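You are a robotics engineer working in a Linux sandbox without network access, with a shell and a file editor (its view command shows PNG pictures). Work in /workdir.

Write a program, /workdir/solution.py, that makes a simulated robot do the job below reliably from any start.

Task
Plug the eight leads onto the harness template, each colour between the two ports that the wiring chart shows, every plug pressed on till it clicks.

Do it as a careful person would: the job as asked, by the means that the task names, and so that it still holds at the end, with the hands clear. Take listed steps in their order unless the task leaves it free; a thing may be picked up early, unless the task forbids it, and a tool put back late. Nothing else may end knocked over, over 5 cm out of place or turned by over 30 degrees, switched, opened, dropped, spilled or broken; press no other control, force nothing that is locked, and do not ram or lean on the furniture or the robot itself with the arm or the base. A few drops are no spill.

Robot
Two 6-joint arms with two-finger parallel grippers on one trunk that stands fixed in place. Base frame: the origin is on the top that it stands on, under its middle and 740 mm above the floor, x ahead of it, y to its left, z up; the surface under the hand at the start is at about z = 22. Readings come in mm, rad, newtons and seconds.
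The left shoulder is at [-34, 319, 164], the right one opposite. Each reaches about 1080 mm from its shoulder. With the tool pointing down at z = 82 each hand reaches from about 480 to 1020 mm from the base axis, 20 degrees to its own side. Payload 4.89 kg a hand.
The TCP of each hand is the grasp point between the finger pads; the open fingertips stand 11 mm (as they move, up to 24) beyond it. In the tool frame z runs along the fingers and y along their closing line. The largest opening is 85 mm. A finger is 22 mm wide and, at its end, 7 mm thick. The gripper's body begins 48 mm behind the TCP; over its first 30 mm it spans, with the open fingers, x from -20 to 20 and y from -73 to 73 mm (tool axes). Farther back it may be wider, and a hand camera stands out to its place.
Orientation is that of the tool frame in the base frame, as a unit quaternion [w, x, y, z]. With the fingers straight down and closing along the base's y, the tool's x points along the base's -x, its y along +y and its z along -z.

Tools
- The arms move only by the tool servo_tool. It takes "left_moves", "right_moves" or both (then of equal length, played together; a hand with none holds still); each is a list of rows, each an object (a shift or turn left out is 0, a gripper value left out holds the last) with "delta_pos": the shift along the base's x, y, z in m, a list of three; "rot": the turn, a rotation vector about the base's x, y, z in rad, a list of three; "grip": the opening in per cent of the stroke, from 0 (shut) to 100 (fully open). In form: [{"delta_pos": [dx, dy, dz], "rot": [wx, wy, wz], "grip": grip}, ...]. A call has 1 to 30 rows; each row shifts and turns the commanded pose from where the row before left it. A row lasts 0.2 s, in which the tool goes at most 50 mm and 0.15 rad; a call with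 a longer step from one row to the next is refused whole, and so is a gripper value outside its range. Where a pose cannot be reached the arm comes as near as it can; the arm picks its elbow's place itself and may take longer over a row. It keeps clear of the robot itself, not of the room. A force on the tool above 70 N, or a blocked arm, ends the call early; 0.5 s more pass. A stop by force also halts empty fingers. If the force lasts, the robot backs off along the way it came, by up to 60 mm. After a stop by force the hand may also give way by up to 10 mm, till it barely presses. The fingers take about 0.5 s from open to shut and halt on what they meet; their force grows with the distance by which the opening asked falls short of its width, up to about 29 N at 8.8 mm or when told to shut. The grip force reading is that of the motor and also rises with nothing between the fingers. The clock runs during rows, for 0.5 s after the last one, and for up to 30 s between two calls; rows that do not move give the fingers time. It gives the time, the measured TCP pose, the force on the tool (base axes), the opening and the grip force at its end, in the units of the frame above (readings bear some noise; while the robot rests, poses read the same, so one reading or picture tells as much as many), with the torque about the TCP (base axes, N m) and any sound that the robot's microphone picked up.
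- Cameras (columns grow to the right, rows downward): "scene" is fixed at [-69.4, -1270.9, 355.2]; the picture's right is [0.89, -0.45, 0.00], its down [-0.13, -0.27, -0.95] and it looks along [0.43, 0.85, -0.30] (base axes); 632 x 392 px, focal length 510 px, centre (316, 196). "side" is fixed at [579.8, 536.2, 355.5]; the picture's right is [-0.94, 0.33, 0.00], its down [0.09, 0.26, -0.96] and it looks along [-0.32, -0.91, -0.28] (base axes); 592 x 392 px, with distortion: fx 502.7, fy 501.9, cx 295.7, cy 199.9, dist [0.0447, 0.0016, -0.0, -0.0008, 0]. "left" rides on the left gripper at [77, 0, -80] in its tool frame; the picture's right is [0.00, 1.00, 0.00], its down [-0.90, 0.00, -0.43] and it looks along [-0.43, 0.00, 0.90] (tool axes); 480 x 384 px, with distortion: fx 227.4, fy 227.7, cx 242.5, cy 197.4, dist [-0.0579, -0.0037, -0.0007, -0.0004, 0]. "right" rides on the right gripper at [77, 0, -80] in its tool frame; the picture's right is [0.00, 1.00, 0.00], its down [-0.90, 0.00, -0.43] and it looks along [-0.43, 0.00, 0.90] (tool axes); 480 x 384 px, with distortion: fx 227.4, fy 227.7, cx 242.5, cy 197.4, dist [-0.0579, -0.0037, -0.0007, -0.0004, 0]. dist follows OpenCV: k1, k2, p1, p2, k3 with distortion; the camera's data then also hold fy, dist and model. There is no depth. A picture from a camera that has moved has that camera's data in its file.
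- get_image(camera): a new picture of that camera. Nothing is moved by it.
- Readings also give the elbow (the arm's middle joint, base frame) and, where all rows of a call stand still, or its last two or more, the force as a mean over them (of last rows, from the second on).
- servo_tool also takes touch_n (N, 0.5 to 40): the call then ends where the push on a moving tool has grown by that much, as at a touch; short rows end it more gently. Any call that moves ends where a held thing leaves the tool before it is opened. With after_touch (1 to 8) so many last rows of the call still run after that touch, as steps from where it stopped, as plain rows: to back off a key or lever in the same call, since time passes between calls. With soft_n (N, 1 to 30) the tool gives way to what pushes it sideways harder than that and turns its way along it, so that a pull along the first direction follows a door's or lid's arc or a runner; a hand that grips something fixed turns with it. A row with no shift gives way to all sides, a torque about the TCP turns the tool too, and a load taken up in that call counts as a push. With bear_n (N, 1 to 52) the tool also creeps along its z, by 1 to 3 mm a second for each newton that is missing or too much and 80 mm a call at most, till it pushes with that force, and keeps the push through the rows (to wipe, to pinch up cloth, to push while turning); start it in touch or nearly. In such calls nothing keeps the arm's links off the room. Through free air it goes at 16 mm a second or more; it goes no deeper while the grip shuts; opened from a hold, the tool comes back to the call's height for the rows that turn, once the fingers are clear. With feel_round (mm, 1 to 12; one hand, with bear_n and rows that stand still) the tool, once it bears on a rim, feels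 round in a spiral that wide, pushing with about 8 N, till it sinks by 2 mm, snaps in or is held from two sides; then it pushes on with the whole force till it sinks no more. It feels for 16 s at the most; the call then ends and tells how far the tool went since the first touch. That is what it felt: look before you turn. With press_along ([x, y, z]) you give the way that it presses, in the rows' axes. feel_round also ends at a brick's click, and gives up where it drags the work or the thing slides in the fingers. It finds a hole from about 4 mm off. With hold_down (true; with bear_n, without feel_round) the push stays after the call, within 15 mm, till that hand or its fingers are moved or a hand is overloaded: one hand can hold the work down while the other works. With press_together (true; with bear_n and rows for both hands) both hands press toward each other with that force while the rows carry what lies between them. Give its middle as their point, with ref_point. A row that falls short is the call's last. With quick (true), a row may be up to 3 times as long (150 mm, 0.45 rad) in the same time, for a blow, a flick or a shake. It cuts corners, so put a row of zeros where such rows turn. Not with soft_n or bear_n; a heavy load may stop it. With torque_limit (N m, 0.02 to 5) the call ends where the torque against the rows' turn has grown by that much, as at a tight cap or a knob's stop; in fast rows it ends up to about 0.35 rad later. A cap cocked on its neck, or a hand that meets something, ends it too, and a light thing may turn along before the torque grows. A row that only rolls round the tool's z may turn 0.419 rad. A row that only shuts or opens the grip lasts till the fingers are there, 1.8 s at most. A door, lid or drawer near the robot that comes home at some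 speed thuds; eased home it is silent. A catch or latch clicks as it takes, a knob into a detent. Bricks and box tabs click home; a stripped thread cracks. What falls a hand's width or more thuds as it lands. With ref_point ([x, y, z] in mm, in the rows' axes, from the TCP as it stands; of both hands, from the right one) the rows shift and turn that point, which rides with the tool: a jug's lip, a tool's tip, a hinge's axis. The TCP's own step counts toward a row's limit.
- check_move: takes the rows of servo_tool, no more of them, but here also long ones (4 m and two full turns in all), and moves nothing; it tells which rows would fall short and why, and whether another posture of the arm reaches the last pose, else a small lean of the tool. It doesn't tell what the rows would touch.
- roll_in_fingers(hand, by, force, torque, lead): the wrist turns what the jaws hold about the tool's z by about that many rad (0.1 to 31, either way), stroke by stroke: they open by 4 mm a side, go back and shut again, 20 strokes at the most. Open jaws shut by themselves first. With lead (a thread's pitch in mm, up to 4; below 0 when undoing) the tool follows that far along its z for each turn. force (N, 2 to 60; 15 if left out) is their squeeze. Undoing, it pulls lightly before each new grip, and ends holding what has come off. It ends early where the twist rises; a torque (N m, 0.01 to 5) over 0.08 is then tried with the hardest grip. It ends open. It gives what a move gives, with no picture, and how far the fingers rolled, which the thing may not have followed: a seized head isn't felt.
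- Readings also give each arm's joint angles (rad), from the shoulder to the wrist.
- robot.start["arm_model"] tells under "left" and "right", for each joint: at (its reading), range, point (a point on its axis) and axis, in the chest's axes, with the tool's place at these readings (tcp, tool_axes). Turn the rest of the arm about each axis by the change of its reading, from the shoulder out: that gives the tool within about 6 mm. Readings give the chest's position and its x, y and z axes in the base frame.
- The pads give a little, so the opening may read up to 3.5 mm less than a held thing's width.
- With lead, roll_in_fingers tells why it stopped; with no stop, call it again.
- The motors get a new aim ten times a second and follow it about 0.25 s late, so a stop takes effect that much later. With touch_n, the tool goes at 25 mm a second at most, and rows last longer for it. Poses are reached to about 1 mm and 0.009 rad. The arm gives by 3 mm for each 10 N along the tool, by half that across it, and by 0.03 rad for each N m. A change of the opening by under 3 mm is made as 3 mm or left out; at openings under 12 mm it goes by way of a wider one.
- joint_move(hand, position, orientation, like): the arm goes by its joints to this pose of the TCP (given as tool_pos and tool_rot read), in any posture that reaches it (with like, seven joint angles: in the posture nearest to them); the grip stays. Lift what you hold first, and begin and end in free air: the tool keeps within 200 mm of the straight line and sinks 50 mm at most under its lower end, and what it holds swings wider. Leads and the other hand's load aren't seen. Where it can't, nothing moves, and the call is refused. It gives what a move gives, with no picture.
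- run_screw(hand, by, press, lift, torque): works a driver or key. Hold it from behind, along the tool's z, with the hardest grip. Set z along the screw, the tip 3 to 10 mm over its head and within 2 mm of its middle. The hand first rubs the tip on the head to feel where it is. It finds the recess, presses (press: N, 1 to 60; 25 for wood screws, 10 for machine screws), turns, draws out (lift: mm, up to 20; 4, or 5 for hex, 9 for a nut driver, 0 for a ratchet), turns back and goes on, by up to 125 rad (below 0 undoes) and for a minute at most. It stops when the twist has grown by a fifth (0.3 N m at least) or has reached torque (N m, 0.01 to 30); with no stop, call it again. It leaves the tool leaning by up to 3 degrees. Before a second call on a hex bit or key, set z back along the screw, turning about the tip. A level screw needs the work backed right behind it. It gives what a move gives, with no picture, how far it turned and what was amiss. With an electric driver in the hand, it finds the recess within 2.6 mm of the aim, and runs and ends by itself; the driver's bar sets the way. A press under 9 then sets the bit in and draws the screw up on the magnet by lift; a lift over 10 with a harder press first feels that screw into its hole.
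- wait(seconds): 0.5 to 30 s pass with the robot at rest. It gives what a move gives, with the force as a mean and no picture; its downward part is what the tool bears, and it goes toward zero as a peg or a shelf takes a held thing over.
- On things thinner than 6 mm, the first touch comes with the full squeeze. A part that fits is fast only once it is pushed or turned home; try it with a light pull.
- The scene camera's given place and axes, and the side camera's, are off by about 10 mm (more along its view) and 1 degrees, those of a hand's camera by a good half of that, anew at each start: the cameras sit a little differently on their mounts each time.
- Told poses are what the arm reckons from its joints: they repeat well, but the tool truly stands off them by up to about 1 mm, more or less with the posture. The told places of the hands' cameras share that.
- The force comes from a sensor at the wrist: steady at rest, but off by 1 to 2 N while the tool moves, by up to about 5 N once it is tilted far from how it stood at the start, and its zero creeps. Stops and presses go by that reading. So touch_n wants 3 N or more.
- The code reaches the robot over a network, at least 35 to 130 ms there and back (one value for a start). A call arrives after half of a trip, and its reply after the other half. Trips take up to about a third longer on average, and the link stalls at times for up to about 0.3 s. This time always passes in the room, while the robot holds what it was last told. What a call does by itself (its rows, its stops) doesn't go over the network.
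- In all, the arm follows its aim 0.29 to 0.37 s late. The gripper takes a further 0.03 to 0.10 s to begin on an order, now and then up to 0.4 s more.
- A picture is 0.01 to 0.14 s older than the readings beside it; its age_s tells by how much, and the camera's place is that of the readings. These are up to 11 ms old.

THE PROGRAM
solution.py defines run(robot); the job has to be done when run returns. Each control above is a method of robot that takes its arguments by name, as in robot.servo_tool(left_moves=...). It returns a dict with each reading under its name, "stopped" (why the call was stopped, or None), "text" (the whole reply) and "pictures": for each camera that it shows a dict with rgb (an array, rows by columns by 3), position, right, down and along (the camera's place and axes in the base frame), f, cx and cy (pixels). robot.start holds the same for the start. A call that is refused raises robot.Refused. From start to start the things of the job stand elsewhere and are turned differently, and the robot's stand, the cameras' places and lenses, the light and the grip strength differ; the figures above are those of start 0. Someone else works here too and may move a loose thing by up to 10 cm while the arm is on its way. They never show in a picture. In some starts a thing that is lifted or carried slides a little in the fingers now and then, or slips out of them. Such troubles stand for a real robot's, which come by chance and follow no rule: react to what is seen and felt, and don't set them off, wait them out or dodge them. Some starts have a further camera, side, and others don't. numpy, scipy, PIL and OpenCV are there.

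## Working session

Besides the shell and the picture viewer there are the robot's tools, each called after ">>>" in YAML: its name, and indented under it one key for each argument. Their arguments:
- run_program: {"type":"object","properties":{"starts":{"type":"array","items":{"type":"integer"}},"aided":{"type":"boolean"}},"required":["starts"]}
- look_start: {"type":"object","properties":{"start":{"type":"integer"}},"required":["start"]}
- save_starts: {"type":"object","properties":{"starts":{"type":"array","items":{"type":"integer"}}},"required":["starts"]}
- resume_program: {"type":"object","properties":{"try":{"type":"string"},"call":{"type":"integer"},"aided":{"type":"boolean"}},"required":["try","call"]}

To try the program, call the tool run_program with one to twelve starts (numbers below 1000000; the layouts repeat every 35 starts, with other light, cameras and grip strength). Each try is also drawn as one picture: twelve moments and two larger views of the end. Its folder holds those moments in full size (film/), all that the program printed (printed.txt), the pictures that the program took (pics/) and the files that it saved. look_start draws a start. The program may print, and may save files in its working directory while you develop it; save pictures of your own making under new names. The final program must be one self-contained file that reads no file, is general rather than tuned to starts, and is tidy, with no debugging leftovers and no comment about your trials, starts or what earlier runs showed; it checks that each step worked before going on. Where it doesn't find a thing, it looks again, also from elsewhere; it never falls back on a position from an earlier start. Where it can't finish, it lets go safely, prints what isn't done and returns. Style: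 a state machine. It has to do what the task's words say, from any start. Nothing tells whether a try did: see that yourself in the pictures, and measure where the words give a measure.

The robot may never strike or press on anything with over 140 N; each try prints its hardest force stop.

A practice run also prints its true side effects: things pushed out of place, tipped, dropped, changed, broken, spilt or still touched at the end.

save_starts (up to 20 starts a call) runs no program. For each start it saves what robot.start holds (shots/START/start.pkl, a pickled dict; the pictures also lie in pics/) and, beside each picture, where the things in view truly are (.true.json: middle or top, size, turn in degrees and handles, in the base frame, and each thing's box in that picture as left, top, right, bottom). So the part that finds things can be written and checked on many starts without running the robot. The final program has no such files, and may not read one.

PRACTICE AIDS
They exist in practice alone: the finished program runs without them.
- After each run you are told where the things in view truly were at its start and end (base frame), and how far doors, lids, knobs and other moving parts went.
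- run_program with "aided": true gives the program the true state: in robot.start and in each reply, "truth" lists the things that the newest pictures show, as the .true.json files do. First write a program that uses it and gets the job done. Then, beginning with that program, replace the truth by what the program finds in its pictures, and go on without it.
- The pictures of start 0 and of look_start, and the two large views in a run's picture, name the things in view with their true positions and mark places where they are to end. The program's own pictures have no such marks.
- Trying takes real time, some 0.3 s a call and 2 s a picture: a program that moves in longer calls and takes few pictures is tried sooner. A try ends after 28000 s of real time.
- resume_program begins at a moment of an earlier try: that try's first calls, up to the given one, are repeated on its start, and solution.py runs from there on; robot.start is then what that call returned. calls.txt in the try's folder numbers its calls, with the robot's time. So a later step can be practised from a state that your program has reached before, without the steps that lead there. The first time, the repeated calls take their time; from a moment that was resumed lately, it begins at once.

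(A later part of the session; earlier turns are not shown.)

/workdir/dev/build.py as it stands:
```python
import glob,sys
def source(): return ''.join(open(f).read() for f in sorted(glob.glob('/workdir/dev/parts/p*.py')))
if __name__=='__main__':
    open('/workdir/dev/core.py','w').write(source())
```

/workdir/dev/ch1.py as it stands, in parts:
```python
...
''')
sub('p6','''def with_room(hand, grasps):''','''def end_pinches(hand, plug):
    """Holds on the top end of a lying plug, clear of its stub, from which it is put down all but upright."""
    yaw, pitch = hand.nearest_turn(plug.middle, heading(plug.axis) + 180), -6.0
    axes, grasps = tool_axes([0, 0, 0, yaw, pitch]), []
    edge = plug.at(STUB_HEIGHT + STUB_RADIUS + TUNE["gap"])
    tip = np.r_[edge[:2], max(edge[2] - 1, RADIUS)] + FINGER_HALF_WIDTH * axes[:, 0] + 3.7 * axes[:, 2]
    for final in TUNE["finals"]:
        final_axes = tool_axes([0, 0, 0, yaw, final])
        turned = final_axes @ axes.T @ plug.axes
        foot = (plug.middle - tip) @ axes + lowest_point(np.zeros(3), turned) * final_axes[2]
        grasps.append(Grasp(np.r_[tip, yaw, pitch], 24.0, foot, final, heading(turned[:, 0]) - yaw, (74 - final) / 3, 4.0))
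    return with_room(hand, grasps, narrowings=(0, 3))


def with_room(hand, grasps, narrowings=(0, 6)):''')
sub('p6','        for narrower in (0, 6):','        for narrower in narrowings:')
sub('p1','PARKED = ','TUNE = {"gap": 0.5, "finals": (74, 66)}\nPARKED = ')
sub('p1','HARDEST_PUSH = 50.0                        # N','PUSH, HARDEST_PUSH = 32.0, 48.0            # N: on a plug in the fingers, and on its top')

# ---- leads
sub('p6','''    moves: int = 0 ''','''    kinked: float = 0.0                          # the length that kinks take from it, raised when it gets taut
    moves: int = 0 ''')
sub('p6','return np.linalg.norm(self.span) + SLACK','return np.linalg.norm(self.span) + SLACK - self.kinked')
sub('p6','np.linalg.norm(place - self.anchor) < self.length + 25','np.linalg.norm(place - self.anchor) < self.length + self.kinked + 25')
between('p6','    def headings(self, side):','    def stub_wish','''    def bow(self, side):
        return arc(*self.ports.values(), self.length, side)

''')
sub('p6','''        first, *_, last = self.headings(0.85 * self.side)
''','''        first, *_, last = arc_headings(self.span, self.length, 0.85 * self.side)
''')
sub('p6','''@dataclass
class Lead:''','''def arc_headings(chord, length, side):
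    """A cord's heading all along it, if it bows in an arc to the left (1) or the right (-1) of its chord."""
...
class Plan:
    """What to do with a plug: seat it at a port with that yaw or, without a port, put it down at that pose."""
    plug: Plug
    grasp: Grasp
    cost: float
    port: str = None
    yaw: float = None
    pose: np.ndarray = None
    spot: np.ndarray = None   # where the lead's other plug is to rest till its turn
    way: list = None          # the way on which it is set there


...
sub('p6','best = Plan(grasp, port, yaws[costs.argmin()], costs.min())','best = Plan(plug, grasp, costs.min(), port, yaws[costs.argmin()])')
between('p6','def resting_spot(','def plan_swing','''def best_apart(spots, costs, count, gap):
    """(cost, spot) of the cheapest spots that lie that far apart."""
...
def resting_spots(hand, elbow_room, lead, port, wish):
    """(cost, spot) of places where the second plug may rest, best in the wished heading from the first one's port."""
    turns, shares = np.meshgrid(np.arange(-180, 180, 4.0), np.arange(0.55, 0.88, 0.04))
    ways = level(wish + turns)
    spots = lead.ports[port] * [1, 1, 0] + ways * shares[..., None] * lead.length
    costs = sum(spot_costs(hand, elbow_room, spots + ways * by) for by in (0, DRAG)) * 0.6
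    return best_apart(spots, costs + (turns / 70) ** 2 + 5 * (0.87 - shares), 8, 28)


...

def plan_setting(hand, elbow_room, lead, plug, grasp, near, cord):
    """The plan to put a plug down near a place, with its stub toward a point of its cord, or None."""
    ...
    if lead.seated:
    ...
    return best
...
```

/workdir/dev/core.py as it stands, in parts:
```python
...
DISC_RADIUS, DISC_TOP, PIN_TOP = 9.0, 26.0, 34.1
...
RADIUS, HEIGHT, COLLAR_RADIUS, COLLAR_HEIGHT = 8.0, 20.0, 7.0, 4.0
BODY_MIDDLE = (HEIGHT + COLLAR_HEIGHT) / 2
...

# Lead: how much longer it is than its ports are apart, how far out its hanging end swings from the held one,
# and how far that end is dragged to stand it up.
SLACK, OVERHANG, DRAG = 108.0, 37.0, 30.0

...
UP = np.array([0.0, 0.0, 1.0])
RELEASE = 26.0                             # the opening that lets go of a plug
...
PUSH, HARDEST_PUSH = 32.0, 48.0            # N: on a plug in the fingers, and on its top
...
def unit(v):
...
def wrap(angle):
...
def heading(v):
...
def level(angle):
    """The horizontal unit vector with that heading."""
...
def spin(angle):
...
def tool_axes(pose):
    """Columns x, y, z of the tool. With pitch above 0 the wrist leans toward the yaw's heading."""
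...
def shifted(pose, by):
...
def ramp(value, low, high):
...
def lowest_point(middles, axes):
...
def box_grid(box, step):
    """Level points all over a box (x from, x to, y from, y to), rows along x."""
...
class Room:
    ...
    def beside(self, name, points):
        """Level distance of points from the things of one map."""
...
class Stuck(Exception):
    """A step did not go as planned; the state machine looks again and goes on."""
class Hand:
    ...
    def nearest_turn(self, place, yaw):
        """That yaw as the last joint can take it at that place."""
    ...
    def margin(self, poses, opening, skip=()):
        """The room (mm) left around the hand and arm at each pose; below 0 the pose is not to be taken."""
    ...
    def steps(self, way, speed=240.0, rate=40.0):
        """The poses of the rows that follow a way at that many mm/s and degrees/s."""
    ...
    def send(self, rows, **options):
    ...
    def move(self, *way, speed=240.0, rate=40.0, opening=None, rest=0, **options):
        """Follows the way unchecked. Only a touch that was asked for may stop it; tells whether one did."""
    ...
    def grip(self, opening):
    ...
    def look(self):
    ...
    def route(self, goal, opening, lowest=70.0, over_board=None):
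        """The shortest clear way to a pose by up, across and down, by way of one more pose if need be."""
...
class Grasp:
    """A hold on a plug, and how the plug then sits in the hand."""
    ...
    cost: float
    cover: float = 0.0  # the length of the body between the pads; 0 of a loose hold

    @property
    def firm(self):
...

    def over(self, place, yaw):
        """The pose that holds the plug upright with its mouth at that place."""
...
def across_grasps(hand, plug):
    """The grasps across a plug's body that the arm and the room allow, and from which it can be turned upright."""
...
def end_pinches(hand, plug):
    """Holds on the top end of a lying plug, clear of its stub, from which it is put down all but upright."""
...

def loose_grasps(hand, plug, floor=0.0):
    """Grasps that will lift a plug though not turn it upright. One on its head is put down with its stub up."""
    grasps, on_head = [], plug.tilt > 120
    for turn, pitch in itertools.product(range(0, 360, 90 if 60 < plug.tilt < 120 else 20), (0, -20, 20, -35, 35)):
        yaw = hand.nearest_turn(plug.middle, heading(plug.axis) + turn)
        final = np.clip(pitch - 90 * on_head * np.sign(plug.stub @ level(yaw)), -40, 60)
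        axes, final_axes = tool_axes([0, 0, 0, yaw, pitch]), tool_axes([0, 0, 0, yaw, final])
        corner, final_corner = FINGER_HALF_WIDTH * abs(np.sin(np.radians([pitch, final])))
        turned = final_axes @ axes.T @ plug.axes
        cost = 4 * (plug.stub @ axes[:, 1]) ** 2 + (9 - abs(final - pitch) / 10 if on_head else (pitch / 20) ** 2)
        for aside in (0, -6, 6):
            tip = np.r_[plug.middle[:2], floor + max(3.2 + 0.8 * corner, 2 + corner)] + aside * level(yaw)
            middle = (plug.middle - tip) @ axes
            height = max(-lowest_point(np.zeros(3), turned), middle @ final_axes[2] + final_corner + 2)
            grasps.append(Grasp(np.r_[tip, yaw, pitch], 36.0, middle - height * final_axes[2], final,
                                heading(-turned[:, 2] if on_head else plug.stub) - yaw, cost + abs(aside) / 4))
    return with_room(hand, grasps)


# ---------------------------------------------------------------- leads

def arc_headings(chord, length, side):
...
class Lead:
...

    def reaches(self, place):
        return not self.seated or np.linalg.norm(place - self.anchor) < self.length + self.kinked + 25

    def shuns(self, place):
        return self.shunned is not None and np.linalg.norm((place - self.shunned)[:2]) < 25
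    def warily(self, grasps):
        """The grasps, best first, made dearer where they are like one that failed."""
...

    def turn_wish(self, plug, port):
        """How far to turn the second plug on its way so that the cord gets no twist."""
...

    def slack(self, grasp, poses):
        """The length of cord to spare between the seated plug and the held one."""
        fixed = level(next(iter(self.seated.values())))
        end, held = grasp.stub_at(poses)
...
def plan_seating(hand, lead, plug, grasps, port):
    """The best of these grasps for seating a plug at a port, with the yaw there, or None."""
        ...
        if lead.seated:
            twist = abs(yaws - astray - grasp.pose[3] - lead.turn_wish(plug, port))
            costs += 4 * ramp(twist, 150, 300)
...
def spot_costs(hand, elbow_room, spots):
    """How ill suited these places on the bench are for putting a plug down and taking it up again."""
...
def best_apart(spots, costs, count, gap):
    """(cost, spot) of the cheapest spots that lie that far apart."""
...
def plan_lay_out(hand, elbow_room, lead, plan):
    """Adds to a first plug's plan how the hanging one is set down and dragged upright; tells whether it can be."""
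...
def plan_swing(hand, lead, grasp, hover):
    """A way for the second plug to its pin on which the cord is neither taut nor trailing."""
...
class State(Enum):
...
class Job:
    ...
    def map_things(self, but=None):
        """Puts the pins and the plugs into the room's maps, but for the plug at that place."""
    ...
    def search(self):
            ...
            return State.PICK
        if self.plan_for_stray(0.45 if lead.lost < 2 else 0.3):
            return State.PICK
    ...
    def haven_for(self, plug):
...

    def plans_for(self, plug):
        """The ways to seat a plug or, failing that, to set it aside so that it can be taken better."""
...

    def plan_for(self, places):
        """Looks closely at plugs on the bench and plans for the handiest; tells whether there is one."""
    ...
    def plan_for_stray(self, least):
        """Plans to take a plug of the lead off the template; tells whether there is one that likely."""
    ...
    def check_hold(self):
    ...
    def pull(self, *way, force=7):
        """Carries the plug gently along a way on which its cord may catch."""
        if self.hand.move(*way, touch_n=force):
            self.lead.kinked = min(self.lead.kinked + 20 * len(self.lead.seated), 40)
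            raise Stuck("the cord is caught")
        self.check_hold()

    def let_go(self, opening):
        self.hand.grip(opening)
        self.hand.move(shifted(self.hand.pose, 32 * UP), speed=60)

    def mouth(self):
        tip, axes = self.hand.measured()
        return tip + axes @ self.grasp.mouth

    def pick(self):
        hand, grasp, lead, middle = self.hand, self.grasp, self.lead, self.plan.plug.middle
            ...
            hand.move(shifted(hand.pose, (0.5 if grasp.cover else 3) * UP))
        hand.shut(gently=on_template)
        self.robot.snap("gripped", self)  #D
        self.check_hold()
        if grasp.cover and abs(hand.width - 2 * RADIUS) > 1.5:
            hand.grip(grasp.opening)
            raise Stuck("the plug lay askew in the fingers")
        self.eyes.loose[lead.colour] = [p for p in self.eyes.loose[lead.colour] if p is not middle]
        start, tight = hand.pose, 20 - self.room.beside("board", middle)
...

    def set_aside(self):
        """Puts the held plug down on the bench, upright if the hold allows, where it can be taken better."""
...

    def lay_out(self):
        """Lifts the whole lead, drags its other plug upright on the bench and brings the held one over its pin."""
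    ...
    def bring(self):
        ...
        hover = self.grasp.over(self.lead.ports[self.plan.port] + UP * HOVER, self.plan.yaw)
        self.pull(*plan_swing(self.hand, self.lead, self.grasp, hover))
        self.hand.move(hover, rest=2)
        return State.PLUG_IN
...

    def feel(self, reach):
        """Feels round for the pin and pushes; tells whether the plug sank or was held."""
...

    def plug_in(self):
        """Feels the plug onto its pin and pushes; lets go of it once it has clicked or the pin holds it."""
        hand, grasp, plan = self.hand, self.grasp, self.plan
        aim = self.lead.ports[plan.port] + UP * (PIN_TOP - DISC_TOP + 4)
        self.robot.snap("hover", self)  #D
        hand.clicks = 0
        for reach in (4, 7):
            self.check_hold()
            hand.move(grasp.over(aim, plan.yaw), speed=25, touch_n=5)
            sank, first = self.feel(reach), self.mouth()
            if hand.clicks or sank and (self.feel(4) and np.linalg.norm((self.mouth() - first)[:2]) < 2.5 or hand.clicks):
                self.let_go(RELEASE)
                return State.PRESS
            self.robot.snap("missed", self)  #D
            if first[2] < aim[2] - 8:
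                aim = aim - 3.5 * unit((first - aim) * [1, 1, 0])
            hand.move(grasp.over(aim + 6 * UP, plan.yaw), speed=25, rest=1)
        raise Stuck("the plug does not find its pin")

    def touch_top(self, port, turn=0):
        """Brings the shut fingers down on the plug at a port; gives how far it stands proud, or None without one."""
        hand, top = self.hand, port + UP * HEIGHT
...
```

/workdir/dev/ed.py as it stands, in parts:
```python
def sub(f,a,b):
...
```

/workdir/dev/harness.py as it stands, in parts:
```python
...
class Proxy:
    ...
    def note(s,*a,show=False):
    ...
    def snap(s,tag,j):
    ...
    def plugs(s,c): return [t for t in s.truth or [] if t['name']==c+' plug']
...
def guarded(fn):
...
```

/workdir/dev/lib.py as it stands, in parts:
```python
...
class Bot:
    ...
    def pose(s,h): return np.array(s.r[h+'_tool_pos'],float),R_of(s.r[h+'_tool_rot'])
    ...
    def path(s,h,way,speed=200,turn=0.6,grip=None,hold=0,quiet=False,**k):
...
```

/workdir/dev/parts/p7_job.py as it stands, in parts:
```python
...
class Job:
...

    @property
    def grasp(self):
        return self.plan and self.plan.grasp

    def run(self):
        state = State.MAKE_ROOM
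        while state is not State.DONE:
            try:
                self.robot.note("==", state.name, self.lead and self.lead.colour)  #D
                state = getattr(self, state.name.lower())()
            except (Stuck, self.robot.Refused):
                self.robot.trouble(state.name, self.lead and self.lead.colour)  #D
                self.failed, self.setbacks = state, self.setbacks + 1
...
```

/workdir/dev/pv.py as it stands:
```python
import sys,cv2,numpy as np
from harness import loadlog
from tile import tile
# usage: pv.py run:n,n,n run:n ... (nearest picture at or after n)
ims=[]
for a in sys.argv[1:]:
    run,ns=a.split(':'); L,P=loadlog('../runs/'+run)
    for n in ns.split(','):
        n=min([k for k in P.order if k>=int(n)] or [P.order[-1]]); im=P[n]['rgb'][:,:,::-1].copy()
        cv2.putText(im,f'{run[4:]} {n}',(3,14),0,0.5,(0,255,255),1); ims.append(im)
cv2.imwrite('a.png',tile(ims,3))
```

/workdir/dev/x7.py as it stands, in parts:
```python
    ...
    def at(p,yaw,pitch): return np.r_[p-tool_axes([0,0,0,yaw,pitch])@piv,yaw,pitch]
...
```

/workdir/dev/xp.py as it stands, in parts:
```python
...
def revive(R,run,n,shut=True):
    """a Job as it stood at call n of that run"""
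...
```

View /workdir/dev/a.png

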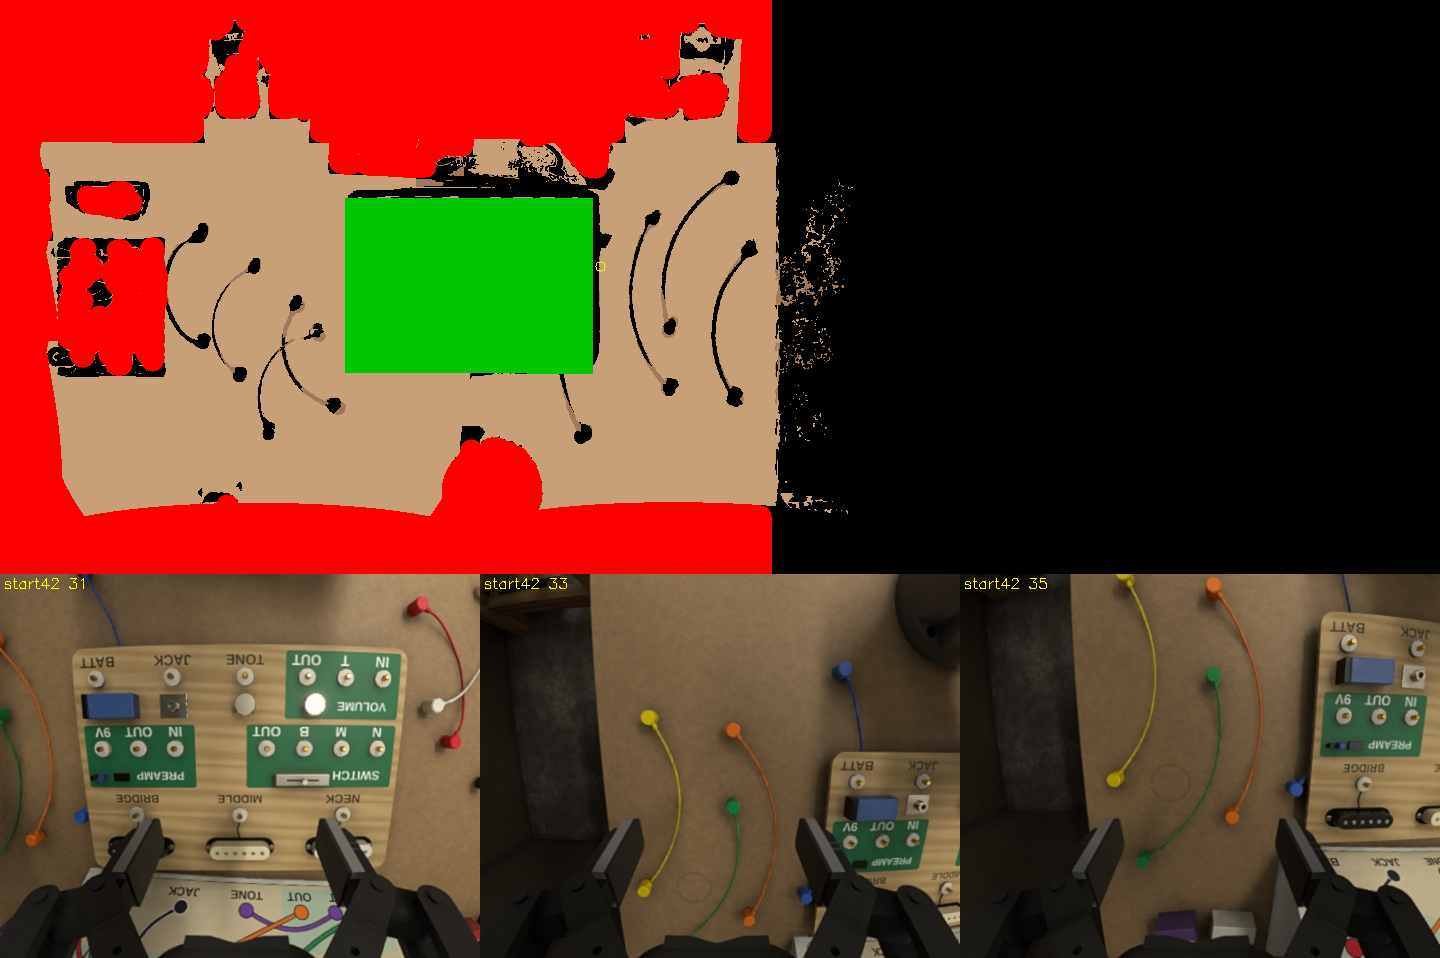

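```bash
cd /workdir/dev; sed -i 's/l=re.sub(r"\\\[?.stops so far/l=l.split("[\\x27head pan")[0].split("[\\x27hardest")[0]; l=re.sub(r"\\[?\x27stops so far/' tr.py; python tr.py 018_42:953:961 018_42:993:1000 018_51:758:767 018_51:780:789 018_51:930:938 018_47:1172:1180 018_47:196:205 | cut -c1-150
```

```text
-- 018_42:953:961
953 15 [346.0, -54.3, 61.6] F [-0.3, -0.2, -0.1] op 23.9 0.1
954 7 {'touch_n': 6} [346.1, -54.0, 28.4] F [-0.3, -0.3, 0.2] op 23.9 0.0
955 1 [345.9, -54.0, 28.2] F [-0.4, -0.3, 0.4] op 15.6 37.1
957 2 {'touch_n': 7} [348.0, -59.8, 68.2] F [-0.8, -0.3, -0.6] op 15.6 36.7
# setting [ 324. -101.8 25.4 -81.1 66. ] from (array([334.6, -66.7, 9.4]), array([ 367.5, -110.5, 0. ]))
958 5 {'touch_n': 7} [352.8, -61.1, 69.0] F [-1.1, 0.2, -0.2] op 15.6 37.1
959 5 {'touch_n': 7} [340.5, -94.2, 61.9] F [-1.2, 1.9, -0.5] op 15.6 37.4
960 3 {'touch_n': 7} [328.6, -120.7, 55.9] F [-0.9, 5.7, 1.0] op 15.6 37.1 stopped in row 3 : TOUCH
# !! SET_ASIDE white the cord is caught
-- 018_42:993:1000
993 8 {'touch_n': 6} [337.2, -77.8, 27.7] F [-0.7, -0.5, -0.2] op 23.6 0.2
994 1 [337.2, -77.8, 27.7] F [-0.7, -0.3, 0.1] op 16.0 37.2
996 2 {'touch_n': 7} [342.3, -80.9, 67.8] F [-0.8, -0.2, -0.6] op 16.0 37.3
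# setting [ 288.2 -121.9 25.4 -61.2 66. ] from (array([337.9, -94.5, 8.8]), array([ 387. , -116.5, 0. ]))
997 4 {'touch_n': 7} [322.6, -108.1, 67.2] F [-0.9, 1.2, -0.4] op 16.0 36.5
998 5 {'touch_n': 7} [302.9, -136.8, 58.0] F [-1.3, 2.4, -0.8] op 16.0 36.8
999 1 {'touch_n': 7} [300.3, -139.4, 57.3] F [-0.8, 2.5, -1.8] op 16.0 37.1 stopped in row 1 : TOUCH
# !! SET_ASIDE white the cord is caught
-- 018_51:758:767
# stray yellow 0.7 [ 427.1 -452. 35.1]
# plan yellow grasp [ 427.1 -452. 25.2 0. 0. ] op 36.0 beta 0.0 stub -0.0 cost 0.7 aside [ 417.6 -591.6 2.2 86.1 0. ] 11.5
759 16 [427.0, -452.7, 85.1] F [0.1, -1.1, -0.3] op 35.9 0.0
760 8 {'touch_n': 6} [427.4, -451.8, 49.7] F [0.8, -0.9, 0.4] op 35.9 0.1
761 8 [427.4, -451.7, 49.7] F [0.6, -0.7, 0.5] op 24.6 39.4
763 1 {'touch_n': 28} [427.1, -451.8, 63.4] F [0.2, 0.1, -0.5] op 24.6 38.7
764 2 {'touch_n': 7} [427.4, -451.7, 89.6] F [0.2, -0.4, -1.1] op 24.6 38.6
# setting [ 417.6 -591.6 2.2 86.1 0. ] from (array([ 426.6, -600.6, 0. ]), array([ 427.1, -452. , 35.1]))
765 4 {'touch_n': 7} [423.1, -502.6, 89.0] F [0.9, -0.2, -0.3] op 24.6 39.2
766 4 {'touch_n': 7} [420.8, -535.3, 87.5] F [-0.7, 0.3, -0.8] op 20.3 39.8 stopped in row 4 : TOUCH
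# !! SET_ASIDE yellow the cord is caught
-- 018_51:780:789
780 14 [435.5, -534.1, 87.8] F [0.1, -1.0, -0.6] op 35.5 0.0
781 8 {'touch_n': 6} [435.6, -533.1, 52.9] F [-0.1, -0.1, -0.3] op 35.5 0.2
782 8 [435.9, -533.5, 53.4] F [-0.0, -0.5, 0.5] op 16.0 39.6
784 1 {'touch_n': 28} [435.9, -533.5, 67.1] F [0.3, -0.7, -0.5] op 16.0 40.1
785 2 {'touch_n': 7} [435.7, -533.4, 93.3] F [0.1, -0.1, -0.8] op 16.0 39.5
# setting [ 522.8 -518.7 5.2 -13.4 0. ] from (array([ 420.6, -583.1, 0. ]), array([ 429.8, -531.5, 35.1]))
786 4 {'touch_n': 7} [450.5, -530.4, 92.7] F [-0.4, -0.7, -1.5] op 16.0 39.8
787 5 {'touch_n': 7} [468.5, -526.0, 92.1] F [-0.1, 4.0, -2.2] op 16.0 40.3
788 4 {'touch_n': 7} [477.4, -522.5, 90.9] F [-0.2, 3.3, -2.3] op 16.0 40.0 stopped in row 4 : TOUCH
# !! SET_ASIDE yellow the cord is caught
-- 018_51:930:938
930 8 {'touch_n': 6} [418.6, -166.4, 27.4] F [-0.3, -0.1, 0.6] op 24.2 0.1
931 1 [418.6, -166.4, 27.5] F [-0.3, -0.3, 0.7] op 16.0 39.7
933 2 {'touch_n': 7} [414.7, -170.7, 67.7] F [-0.6, -1.3, -0.2] op 16.0 39.8
# setting [ 346.3 -105.9 25.5 -72.3 66. ] from (array([ 403.3, -160.4, 9. ]), array([ 381. , -204.2, 0. ]))
934 4 {'touch_n': 7} [403.4, -159.9, 67.8] F [0.1, -1.7, -0.4] op 16.0 39.9
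935 4 {'touch_n': 7} [395.0, -147.6, 67.6] F [-0.2, -1.6, -1.3] op 16.0 39.8
936 5 {'touch_n': 7} [389.0, -134.6, 65.8] F [-1.3, -4.6, -1.7] op 16.0 39.4
937 4 {'touch_n': 7} [384.1, -131.9, 63.3] F [-4.0, -6.7, -0.8] op 15.6 40.0 stopped in row 4 : TOUCH
# !! SET_ASIDE purple the cord is caught
-- 018_47:1172:1180
1172 5 [282.8, -681.9, 81.2] F [1.1, 0.7, 0.2] op 85.2 0.0
# exam black [ 372.8 -655.5 11. ] [ 372.6 -655.7 7.7] t90 top-12 stub78/-15 m0.8 [(190, 90), (297, 90), (370, 90)]
# plan black grasp [ 386.6 -658.7 3.2 -192. -6. ] op 24.0 beta 66 stub 255.9 cost 3.8 aside [ 345.2 -645.4 25.8 -171.4 66. ] 15.2
1174 14 [389.0, -659.2, 62.4] F [0.5, 0.8, -0.1] op 23.9 0.1
1175 8 {'touch_n': 6} [389.1, -659.7, 27.4] F [1.1, 0.9, 0.7] op 23.9 0.0
1176 1 [389.1, -659.7, 27.5] F [0.7, 0.7, 1.0] op 15.5 37.5
1178 2 {'touch_n': 7} [387.7, -653.4, 67.0] F [0.8, 0.3, -0.7] op 15.5 37.8
# setting [ 345.2 -645.4 25.8 -171.4 66. ] from (array([ 372.6, -655.7, 7.7]), array([ 381. , -626.5, 0. ]))
1179 5 {'touch_n': 7} [413.6, -687.4, 67.4] F [0.1, 3.8, 0.4] op 15.5 37.8 stopped in row 5 : TOUCH
# !! SET_ASIDE black the cord is caught
-- 018_47:196:205
197 1 {'touch_n': 28} [424.9, -513.9, 68.2] F [0.9, 0.5, -1.2] op 24.5 36.3
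198 2 {'touch_n': 7} [425.0, -513.7, 94.3] F [0.4, 0.7, -0.6] op 24.5 36.2
# setting [492.4 -72. 2. 41.3 0. ] from (array([501.4, -81. , 0. ]), array([ 424.7, -514.2, 42.6]))
199 4 {'touch_n': 7} [434.7, -451.1, 94.3] F [0.2, -0.1, -0.9] op 24.5 36.1
200 4 {'touch_n': 7} [444.6, -388.0, 94.2] F [0.4, 0.1, -0.3] op 24.5 36.1
201 5 {'touch_n': 7} [457.1, -308.4, 94.4] F [0.4, 0.0, -0.3] op 24.5 36.2
202 4 {'touch_n': 7} [465.9, -245.4, 94.5] F [0.4, -0.1, -0.2] op 24.5 36.0
203 5 {'touch_n': 7} [478.0, -166.6, 94.3] F [0.1, 0.2, -0.2] op 24.5 35.4
204 4 {'touch_n': 7} [484.1, -117.5, 93.6] F [-1.0, -1.4, -0.8] op 16.1 37.4 stopped in row 4 : TOUCH
# !! SET_ASIDE blue the cord is caught
```

```bash
cd /workdir/dev; python pv.py 018_start42:961,1000 018_start51:767,789,938 018_start47:205
```

```text
(no output)
```

View /workdir/dev/a.png

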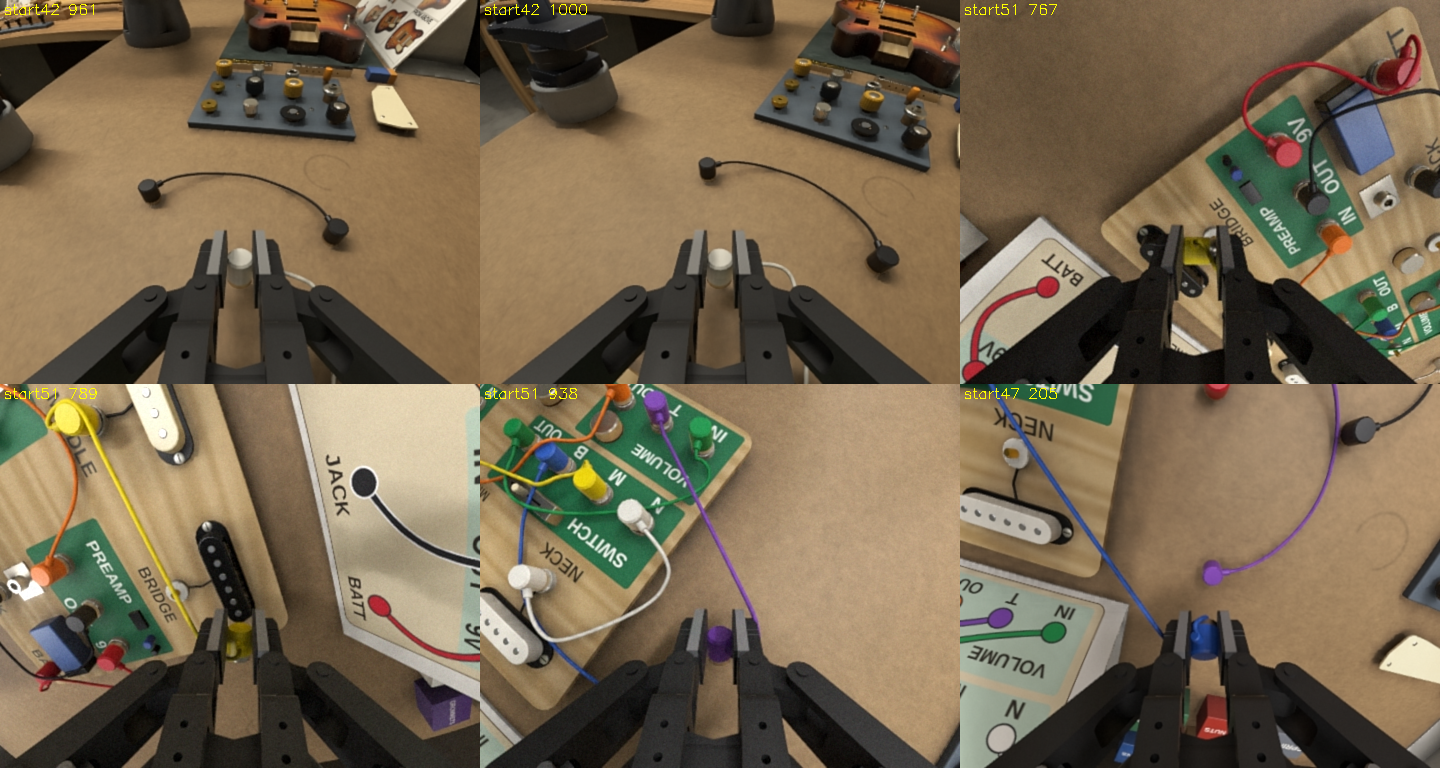

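```bash
cd /workdir/dev; cp -r parts parts_018; cat ed.py; grep -n "def between" -A6 ch1.py; cat > ch2.py <<'E'
from ed import sub
import glob
def between(part,a,b,new):
    f=glob.glob(f'/workdir/dev/parts/{part}*')[0]; s=open(f).read(); i=s.index(a); j=s.index(b,i) if b else len(s)
    open(f,'w').write(s[:i]+new+s[j:])
E
cat > c1.py <<'E'
from ch2 import *
sub('p1','TUNE = {"gap": 0.5, "finals": (74, 66)}\n','')
sub('p1','''# Lead: how much longer it is than its ports are apart, how far out its hanging end swings from the held one,
# and how far that end is dragged to stand it up.
SLACK, OVERHANG, DRAG = 108.0, 37.0, 30.0''','''# Lead: how much longer it is than its ports are apart, how far out its hanging end swings from the held one,
# how far that end is dragged to stand it up, and how far it is eased back once it has been pulled straight.
SLACK, OVERHANG, DRAG, EASE = 108.0, 37.0, 30.0, 12.0''')
sub('p1','''PUSH, HARDEST_PUSH''','''STRETCH_HEIGHT = 42.0                      # and over the bench while its cord is pulled straight
PUSH, HARDEST_PUSH''')
sub('p6','''    cover: float = 0.0  # the length of the body between the pads; 0 of a loose hold
''','''    cover: float = 0.0  # the length of the body between the pads; 0 of a loose hold
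    lean: float = 0.0   # of a pinch on its end, by how much the plug still leans when it is put down
''')
sub('p6','''    def over(self, place, yaw):''','''    @property
    def tipping(self):
        """How far the hand drags a leaning plug's top, with its rim on the bench, to tip it upright."""
        lean = np.radians(self.lean)
        return (HEIGHT - 2) * np.sin(lean) + COLLAR_RADIUS * (1 - np.cos(lean)) + 2.3 * (lean > 0)

    def over(self, place, yaw):''')
between('p6','def end_pinches','def with_room','''def end_pinches(hand, plug):
    """Holds on the top end of a lying plug, clear of its stub, in which it can be tipped upright on the bench."""
    yaw, pitch = hand.nearest_turn(plug.middle, heading(plug.axis) + 180), max(90 - plug.tilt, 0) / 2 - 6
    axes, grasps = tool_axes([0, 0, 0, yaw, pitch]), []
    edge = plug.at(STUB_HEIGHT + (STUB_RADIUS + 0.5) / np.sin(np.radians(pitch + plug.tilt)))
    tip = np.r_[edge[:2], max(edge[2] - 1, RADIUS)] + FINGER_HALF_WIDTH * axes[:, 0] + 3.7 * axes[:, 2]
    for lean in (18, 26, 34):
        final = pitch + plug.tilt - lean
        final_axes = tool_axes([0, 0, 0, yaw, final])
        turned = final_axes @ axes.T @ plug.axes
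        foot = (plug.middle - tip) @ axes + lowest_point(np.zeros(3), turned) * final_axes[2]
        grasps.append(Grasp(np.r_[tip, yaw, pitch], 30.0, foot, final, heading(turned[:, 0]) - yaw, (lean / 22) ** 2, 4.0, lean))
    return with_room(hand, grasps, narrowings=(0, 6, 9))


''')
between('p6','def loose_grasps','# ----','''def loose_grasps(hand, plug, floor=0.0):
    """Grasps that will lift a plug though not turn it upright. One on its head is put down with its stub up."""
    grasps, on_head, lying = [], plug.tilt > 120, 60 < plug.tilt < 120
    for turn, pitch in itertools.product(range(0, 360, 30 if lying else 20), (0, -20, 20, -35, 35)):
        yaw = hand.nearest_turn(plug.middle, heading(plug.axis) + turn)
        final = np.clip(pitch - 90 * on_head * np.sign(plug.stub @ level(yaw)), -40, 60)
        axes, final_axes = tool_axes([0, 0, 0, yaw, pitch]), tool_axes([0, 0, 0, yaw, final])
        corner, final_corner = FINGER_HALF_WIDTH * abs(np.sin(np.radians([pitch, final])))
        turned = final_axes @ axes.T @ plug.axes
        cost = 4 * (plug.stub @ axes[:, 1]) ** 2 + (9 - abs(final - pitch) / 10 if on_head else (pitch / 20) ** 2)
        cost += 3 * (lying and turn % 90 > 0)
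        for aside in (0, -6, 6, -9, 9):
            tip = np.r_[plug.middle[:2], floor + max(3.2 + 0.8 * corner, 2 + corner)] + aside * level(yaw)
            middle = (plug.middle - tip) @ axes
            height = max(-lowest_point(np.zeros(3), turned), middle @ final_axes[2] + final_corner + 2)
            grasps.append(Grasp(np.r_[tip, yaw, pitch], 36.0, middle - height * final_axes[2], final,
                                heading(-turned[:, 2] if on_head else plug.stub) - yaw, cost + (aside / 5) ** 2))
    return with_room(hand, grasps)


''')
between('p6','def with_room','def loose_grasps','''def with_room(hand, grasps, narrowings=(0, 6)):
    """Those grasps that the hand can come down to and shut in, dearer where it is tight."""
    kept = []
    shut = hand.margin([grasp.pose for grasp in grasps], 2 * RADIUS, skip=("pins",)) if grasps else []
    for grasp in itertools.compress(grasps, np.greater_equal(shut, 0)):
        for narrower in narrowings:
            room = hand.margin([grasp.pose, shifted(grasp.pose, 40 * UP)], grasp.opening - narrower).min()
            if room > 0.5:
                grasp.opening -= narrower
                grasp.cost += narrower / 6 + 2 * ramp(room, 5, 0)
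                kept.append(grasp)
                break
    return sorted(kept, key=lambda g: g.cost)


''')
sub('p6','''@dataclass
class Lead:''','''def lost_in_bend(angle):
    """By how much a cord reaches less far if it has to bend by that much where it leaves its plug."""
    bend = np.radians(abs(wrap(angle)))
    return STUB_REACH * (1 - np.cos(bend)) + 9 * (bend - np.sin(bend))


@dataclass
class Lead:''')
between('p6','    def reaches(self','    def shuns','''    @property
    def anchor_stub(self):
        return next(iter(self.seated.values()))

    def reach(self, toward):
        """How far from the seated plug the other one gets in that heading, if its own stub points back."""
        return self.length - lost_in_bend(toward - self.anchor_stub)

    def reaches(self, place):
        return not self.seated or np.linalg.norm(place - self.anchor) < self.length + self.kinked + 25

''')
between('p6','    def turn_wish','    def slack','''    def turn_wish(self, plug, place, stub):
        """How far to turn the second plug on its way to that place and stub heading so that the cord gets no twist."""
        def bend(place, stub):
            chord = heading(place - self.anchor)
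            return wrap(chord - self.anchor_stub) + wrap(stub + 180 - chord)
        return bend(place, stub) - bend(plug.middle, heading(plug.stub))

''')
sub('p6','fixed = level(next(iter(self.seated.values())))','fixed = level(self.anchor_stub)')
sub('p6','lead.turn_wish(plug, port))','lead.turn_wish(plug, place, wish))')
sub('p6','''    spot: np.ndarray = None   # where the lead's other''','''    stretch: bool = False     # whether the cord is pulled straight first
    spot: np.ndarray = None   # where the lead's other''')
sub('p6','ways * shares[..., None] * lead.length\n','ways * (shares * (lead.length - lost_in_bend(turns)))[..., None]\n')
between('p6','def plan_setting','def plan_swing','''def best_setting(hand, elbow_room, lead, plug, grasp, spots, costs, cord):
    """The best plan to put a plug down on one of these spots, with its stub toward a point of its cord, or None."""
    costs = costs + spot_costs(hand, elbow_room, spots) + 6 * ramp(hand.room.beside("loose", spots), 35, 5)
    best, turns = None, np.arange(-135, 136, 15.0)
    for cost, spot in best_apart(spots, costs + 1000 * (hand.room.beside("board", spots) < 15), 14, 17):
        if best and grasp.cost + cost > best.cost:
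            break
        stub = heading(cord - spot)
        yaws = hand.nearest_turn(spot, stub + turns - grasp.stub)
        poses = np.array([grasp.over(spot, yaw) for yaw in yaws])
        room = np.min([hand.margin(poses + np.pad(by * level(yaws) + UP * height, ((0, 0), (0, 2))), RELEASE)
                       for by, height in ((0, 1), (grasp.tipping, 1), (0, STRETCH_HEIGHT))], 0)
        costs = grasp.cost + cost + (turns / 35) ** 2 + 2 * ramp(room, 10, 3) + 1000 * (room < 3)
        if lead.seated:
            costs += 6 * ramp(abs(yaws - turns - grasp.pose[3] - lead.turn_wish(plug, spot, stub)), 150, 300)
            costs += 1000 * (lead.slack(grasp, poses) < -5)
        else:
            costs += ((yaws - grasp.pose[3]) / 120) ** 2
        if costs.min() < (best.cost if best else 1000):
            best = Plan(plug, grasp, costs.min(), pose=poses[costs.argmin()])
    return best


def plan_setting(hand, elbow_room, lead, plug, grasp, near, cord):
    """The plan to put a plug down near a place, or None."""
    spots = (near * [1, 1, 0] + box_grid((-180, 181, -180, 181), 9.0)).reshape(-1, 3)
    costs = np.linalg.norm((spots - near)[:, :2], axis=1) / 30
    if lead.seated:
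        spare = lead.reach(heading(spots - lead.anchor)) - np.linalg.norm(spots - lead.anchor, axis=1)
        costs += 8 * ramp(spare, 40, 5) + 1000 * (spare < 5)
    return best_setting(hand, elbow_room, lead, plug, grasp, spots, costs, lead.anchor if lead.seated else cord)


def plan_stretching(hand, elbow_room, lead, plug, grasp):
    """The plan to pull a second plug's cord straight and put the plug down at the end of it, or None."""
    headings, plans = heading(plug.middle - lead.anchor) + np.arange(-180, 180, 4.0), []
    for aside in (0, 45, 75):
        reach = lead.reach(headings) - lost_in_bend(aside)
        spots = lead.anchor * [1, 1, 0] + level(headings) * (reach - EASE)[:, None]
        lines = np.linspace(lead.anchor, spots + UP * (STRETCH_HEIGHT + STUB_HEIGHT), 50)[6:]
        clear = hand.room.gap(lines, skip=("board", "loose", "edge")).min(0)
        costs = 3 * ramp(clear, 4, -3) + (wrap(headings - headings[45]) / 60) ** 2 + (aside / 60) ** 2
        plans.append(best_setting(hand, elbow_room, lead, plug, grasp, spots, costs, lead.anchor))
    plan = min(filter(None, plans), key=lambda plan: plan.cost, default=None)
    if plan:
        plan.stretch = True
    return plan


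''')
E
python c1.py; grep -n "plan_setting\|haven" parts/p7_job.py
```

```text
def sub(f,a,b):
    f='/workdir/dev/parts/'+f if not f.startswith('/') else f
    import glob
    f=glob.glob(f+'*')[0] if not f.endswith('.py') else f
    s=open(f).read(); assert s.count(a)==1,(f,a,s.count(a)); open(f,'w').write(s.replace(a,b))
3:def between(part,a,b,new):
4-    import glob
5-    f=glob.glob(f'parts/{part}*')[0]; s=open(f).read(); i=s.index(a); j=s.index(b,i) if b else len(s)
6-    open(f,'w').write(s[:i]+new+s[j:])
7-
8-# ---- grasps
9-between('p6','    lying, in_the_way = plug.tilt','    line = middles','''    lying, in_the_way = plug.tilt > 60, abs(stub[1]) > 0.7
37:        self.haven = None                 # near where the held plug may be put down, and a point of its cord
160:    def haven_for(self, plug):
174:                plan = plan_setting(hand, elbow_room, lead, plug, grasp, *self.haven_for(plug))
197:            self.haven = self.haven_for(self.plan.plug)
217:            plan = plan_setting(hand, elbow_room, lead, plug, grasp, near, place)
219:                self.plan, self.haven = plan, (near, place)
268:        inward = unit((self.haven[1] - start[:3]) * [1, 1, 0]) * (tight < 0)
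278:            plan = plan_setting(hand, self.eyes.elbow_room(lead.colour), lead, plan.plug, plan.grasp, *self.haven)
281:        self.robot.note("setting", plan.pose, "from", self.haven)  #D
301:        other = (self.eyes.loose[lead.colour] or [self.haven[1]])[0]
306:            self.haven = self.mouth(), other
318:        self.haven = 0.65 * plan.spot + 0.35 * lead.ports[plan.port], plan.spot
```

```bash
cd /workdir/dev; cat > c2.py <<'E'
from ch2 import *
between('p6','def plan_swing',None,'''def plan_swing(hand, lead, grasp, goal):
    """A way for the second plug to a pose, on which the cord is neither taut nor trailing."""
    share, ways = np.linspace(0, 1, 15)[:, None], []
    hump = np.minimum(1, 4 * np.minimum(share, 1 - share))
    outward = unit(((hand.pose + goal)[:3] / 2 - hand.arm.shoulder) * [1, 1, 0])
    heights = np.arange(max(goal[2], 65), 340, 4.0)
    for lean, out, late in itertools.product((None, 0, 20), (0, 35, -35, 70), (1, 2, 0.5)):
        way = hand.pose + (goal - hand.pose) * share
        way[:, :3] += hump * out * outward
        way[:, 3:4] = hand.pose[3] + (goal[3] - hand.pose[3]) * share ** late
        if lean is not None:
            way[:, 4:] += hump * (lean - way[:, 4:])
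        slack = lead.slack(grasp, (way * [1, 1, 0, 1, 1])[:, None] + heights[:, None] * [0, 0, 1, 0, 0])
        way[:, 2] = heights[np.maximum((slack > 42).sum(1) - 1, 0)]
        way = list(way[1:]) + [goal]
        poses = hand.steps([hand.pose] + way, 60, 25)[1:]
        if hand.margin(poses, RELEASE).min() > 1.5:
            ways.append((lead.slack(grasp, poses[4:]).min(), way))
            if ways[-1][0] > 0:
                break
    if not ways:
        return hand.route(goal, RELEASE, 85, over_board=65)
    return max(ways, key=lambda option: option[0])[1]
''')
between('p7','    def plans_for(self','    def plan_for(self','''    def putting_down(self, plug, grasp, haven):
        """The best plan to put a plug down, if possible at the end of its straightened cord, or None."""
        facts = self.hand, self.eyes.elbow_room(self.lead.colour), self.lead, plug, grasp
        plans = [plan_setting(*facts, *haven), plan_stretching(*facts) if self.lead.seated else None]
        for plan in filter(None, plans):
            plan.cost += 8 * (len(self.lead.seated) and not plan.stretch)
        return min(filter(None, plans), key=lambda plan: plan.cost, default=None)

    def plans_for(self, plug):
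        """The ways to seat a plug or, failing that, to set it aside so that it can be taken better."""
        hand, lead, elbow_room = self.hand, self.lead, self.eyes.elbow_room(self.lead.colour)
        self.map_things(but=plug.middle)
        grasps = lead.warily(across_grasps(hand, plug))
        plans = [plan_seating(hand, lead, plug, [g for g in grasps if g.firm], port) for port in lead.free_ports]
        plans = [plan for plan in plans if plan and (lead.seated or plan_lay_out(hand, elbow_room, lead, plan))]
        if not plans or plug.tilt > 60:
            pinches = lead.warily(end_pinches(hand, plug)) if 50 < plug.tilt < 120 else []
            haven, penalty = self.haven_for(plug), 4 if plans else 50
            for grasp in pinches + grasps[:2] + lead.warily(loose_grasps(hand, plug))[:2]:
                plan = self.putting_down(plug, grasp, haven)
                if plan:
                    plan.cost += penalty + 15 * (not grasp.cover)
                    plans.append(plan)
        for plan in plans:
            plan.cost += 200 * lead.shuns(plug.middle)
        return plans

''')
sub('p7','''        hand.shut(gently=on_template)
''','''        hand.shut(gently=on_template)
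        for _ in range(2):
            if grasp.lean and hand.width > 2 * RADIUS + 1.5:
                hand.grip(grasp.opening)
                hand.move(shifted(hand.pose, -1.5 * level(hand.pose[3])))
                hand.shut(gently=False)
''')
sub('p7','''        if self.hand.move(*way, touch_n=force):
            self.lead.kinked = min(self.lead.kinked + 20 * len(self.lead.seated), 40)
            raise Stuck("the cord is caught")
        self.check_hold()
''','''        if self.hand.move(*way, touch_n=force):
            raise Stuck("the cord is caught")
        self.check_hold()

    def swing(self, goal):
        """Carries the second plug to a pose, on a way with more slack each time its cord gets taut."""
        hand, lead = self.hand, self.lead
        for _ in range(3):
            if not hand.move(*plan_swing(hand, lead, self.grasp, goal), touch_n=7):
                return self.check_hold()
            lead.kinked = min(lead.kinked + 15, 60)
            hand.move(shifted(hand.pose, 15 * unit(lead.anchor + 60 * UP - hand.pose[:3])), speed=40, rest=1)
        raise Stuck("the cord is caught")
''')
between('p7','    def set_aside','    def lay_out','''    def stretch(self, pose):
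        """Pulls the kinks out of the cord above that pose; gives the pose at which to put the plug down then."""
        hand, lead = self.hand, self.lead
        out = level(heading(pose[:3] + tool_axes(pose) @ self.grasp.mouth - lead.anchor))
        poses = np.array([shifted(pose, by * out) for by in np.arange(-24, 45, 2.0)])
        raised = poses + [0, 0, STRETCH_HEIGHT, 0, 0]
        self.swing(raised[0])
        hand.move(raised[0], rest=2)
        if hand.move(raised[np.argmax(np.r_[hand.margin(raised[1:], RELEASE) < 2, True])], speed=8, touch_n=3):
            lead.kinked = 0.0
        self.check_hold()
        too_far = (poses - hand.pose)[:, :3] @ out + EASE
        room = np.minimum(*(hand.margin(poses + np.r_[by * level(pose[3]) + UP, 0, 0], RELEASE) for by in (0, self.grasp.tipping)))
        self.robot.note("stretched", (hand.pose - pose)[:3] @ out - EASE)  #D
        return poses[np.argmin(abs(too_far) + 100 * (room < 2) + 200 * (too_far > EASE - 4))]

    def tip_upright(self):
        """Presses the leaning plug's rim on the bench and drags its top till it stands."""
        count = int(self.grasp.tipping / 1.5) + 1
        step = level(self.hand.pose[3]) * self.grasp.tipping / count / 1000
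        self.hand.send([{}] * 3 + [{"delta_pos": list(step)}] * count, bear_n=9, press_along=[0, 0, -1])

    def set_aside(self):
        """Puts the held plug down on the bench, upright if the hold allows, where it can be taken better."""
        hand, lead, plan = self.hand, self.lead, self.plan
        if plan.port:
            plan = self.putting_down(plan.plug, plan.grasp, self.haven)
        if plan is None:
            raise Stuck("there is no place to put the plug down")
        self.robot.note("setting", plan.pose, plan.stretch, "lean", plan.grasp.lean, "from", self.haven)  #D
        pose = plan.pose
        if plan.stretch:
            pose = self.stretch(pose)
            hand.move(shifted(pose, STRETCH_HEIGHT * UP), shifted(pose, 10 * UP), speed=40, rest=2)
        elif lead.seated:
            self.swing(shifted(pose, 20 * UP))
        else:
            height = max(hand.pose[2], 45)
            self.pull(*hand.route(shifted(pose, 20 * UP), RELEASE, height, over_board=height - 20))
        hand.move(shifted(pose, -1.5 * UP), speed=12, touch_n=3)
        self.robot.note("set at", hand.pose[2] - pose[2])  #D
        if plan.grasp.lean:
            self.tip_upright()
        self.robot.snap("set", self)  #D
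        place = self.mouth() * [1, 1, 0] + UP * BODY_MIDDLE
        self.eyes.loose[lead.colour].insert(0, place)
        if self.failed in (State.PICK, State.LAY_OUT) and not lead.seated:
            lead.shunned = place
        self.let_go(max(hand.width + 6, RELEASE))
        lead.moves += 1
        lead.setbacks += lead.moves > 3
        self.failed = None
        return State.CHOOSE

''')
sub('p7','        self.pull(*plan_swing(self.hand, self.lead, self.grasp, hover))\n','        self.swing(hover)\n')
between('p7','''        hand, grasp, plan = self.hand, self.grasp, self.plan
        aim =''','    def touch_top','''        hand, grasp, plan = self.hand, self.grasp, self.plan
        aim = self.lead.ports[plan.port] + UP * (PIN_TOP - DISC_TOP + 4)
        self.robot.snap("hover", self)  #D
        hand.clicks = 0
        for reach in (4, 4, 7):
            self.check_hold()
            hand.move(grasp.over(aim, plan.yaw), speed=25, touch_n=5)
            self.feel(reach, aim) and not hand.clicks and (held := self.feel(4, aim))
            if hand.clicks or held:
                self.let_go(RELEASE)
                return State.PRESS
            self.robot.snap("missed", self)  #D
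            off = self.mouth() - aim
            if off[2] < -8:
                aim = aim - 3.5 * unit(off * [1, 1, 0])
            hand.move(shifted(hand.pose, UP * (6 - off[2])), speed=25, rest=1)
        raise Stuck("the plug does not find its pin")

''')
sub('p7','''            self.feel(reach, aim) and not hand.clicks and (held := self.feel(4, aim))
            if hand.clicks or held:
''','''            if all(hand.clicks or self.feel(wide, aim) for wide in (reach, 4)) or hand.clicks:
''')
between('p7','    def feel(self','    def plug_in','''    def feel(self, reach, aim):
        """Feels round for the pin and pushes; tells whether the plug sank or was held, and that near the aim."""
        ended = self.hand.send([{}] * 3, bear_n=PUSH, feel_round=reach, press_along=[0, 0, -1]) or ""
        self.robot.note("felt", (self.mouth() - self.lead.ports[self.plan.port]) @ spin(self.plan.yaw), self.hand.clicks)  #D
        self.check_hold()
        return "sank" in ended and np.linalg.norm((self.mouth() - aim)[:2]) < 4

''')
sub('p7','''        if self.plan_for_stray(0.45 if lead.lost < 2 else 0.3):''','''        if len(eyes.loose[lead.colour]) < len(lead.free_ports) and self.plan_for_stray(0.45 if lead.lost < 2 else 0.3):''')
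E
python c2.py && python build.py; cat > x8.py <<'E'
import sys; sys.path.insert(0,"/workdir/dev")
from xp import *
LEAN=34
def go(R):
    J=revive(R,'018_46',274); H=J.hand; plug=J.plan.plug; lead=J.lead
    def say(t): H.look(); print(t,R.n,H.pose,H.force,H.width,[(t.get('tilt'),t['yaw']) for t in R.plugs('purple')][0])
    J.map_things(but=plug.middle); gs=end_pinches(H,plug); print([(g.lean,g.pose) for g in gs],J.grasp.pose)
    for g in gs:
        p=J.putting_down(plug,g,(plug.middle,lead.anchor)); print(g.lean,p and (p.pose,p.cost,p.stretch))
        if g.lean==LEAN: J.plan=p
    J.haven=(plug.middle,lead.anchor)
    J.set_aside(); say('done')
run=harness.guarded(go)
E
cp x8.py ../solution.py; python tr.py 025_46:0:30 | cut -c1-130
```

```text
-- 025_46:0:30
1 9 [218.3, -108.9, 64.1] F [4.0, 0.8, -2.1] op 16.1 30.3
2 4 [218.8, -108.9, 43.8] F [3.5, 0.6, -2.1] op 16.1 31.3
3 5 {'touch_n': 3} [217.7, -109.1, 35.4] F [3.7, 0.9, -1.2] op 16.1 30.4 stopped in row 5 : TOUCH
4 9 {'bear_n': 9, } [224.8, -105.6, 33.2] F [-0.4, 2.7, 4.2] op 16.1 30.5
6 6 [214.0, -95.9, 59.7] F [3.3, 0.4, -2.2] op 16.1 31.0
8 18 {'touch_n': 3} [205.2, -78.5, 61.6] F [4.2, -1.0, -2.4] op 16.1 30.8 stopped in row 15 : TOUCH
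9 3 [205.2, -78.5, 61.6] F [4.2, -1.0, -2.5] op 16.1 31.1
11 4 [210.0, -91.9, 42.7] F [3.7, 0.8, -2.4] op 16.1 31.3
12 5 {'touch_n': 3} [209.9, -90.8, 33.3] F [3.7, 0.7, -1.0] op 16.1 31.0 stopped in row 5 : TOUCH
13 9 {'bear_n': 9, } [215.9, -88.0, 33.3] F [-1.5, -1.9, 5.9] op 16.1 30.7
15 1 [216.1, -87.9, 33.2] F [3.3, 0.5, -2.2] op 25.6 0.1
17 9 [218.2, -87.2, 62.9] F [3.5, 0.8, -2.3] op 25.6 0.1
19 8 [223.0, -56.7, 103.4] F [1.3, 0.5, -1.0] op 84.8 0.0
# real 41 cpu 0 sim 575.9
```

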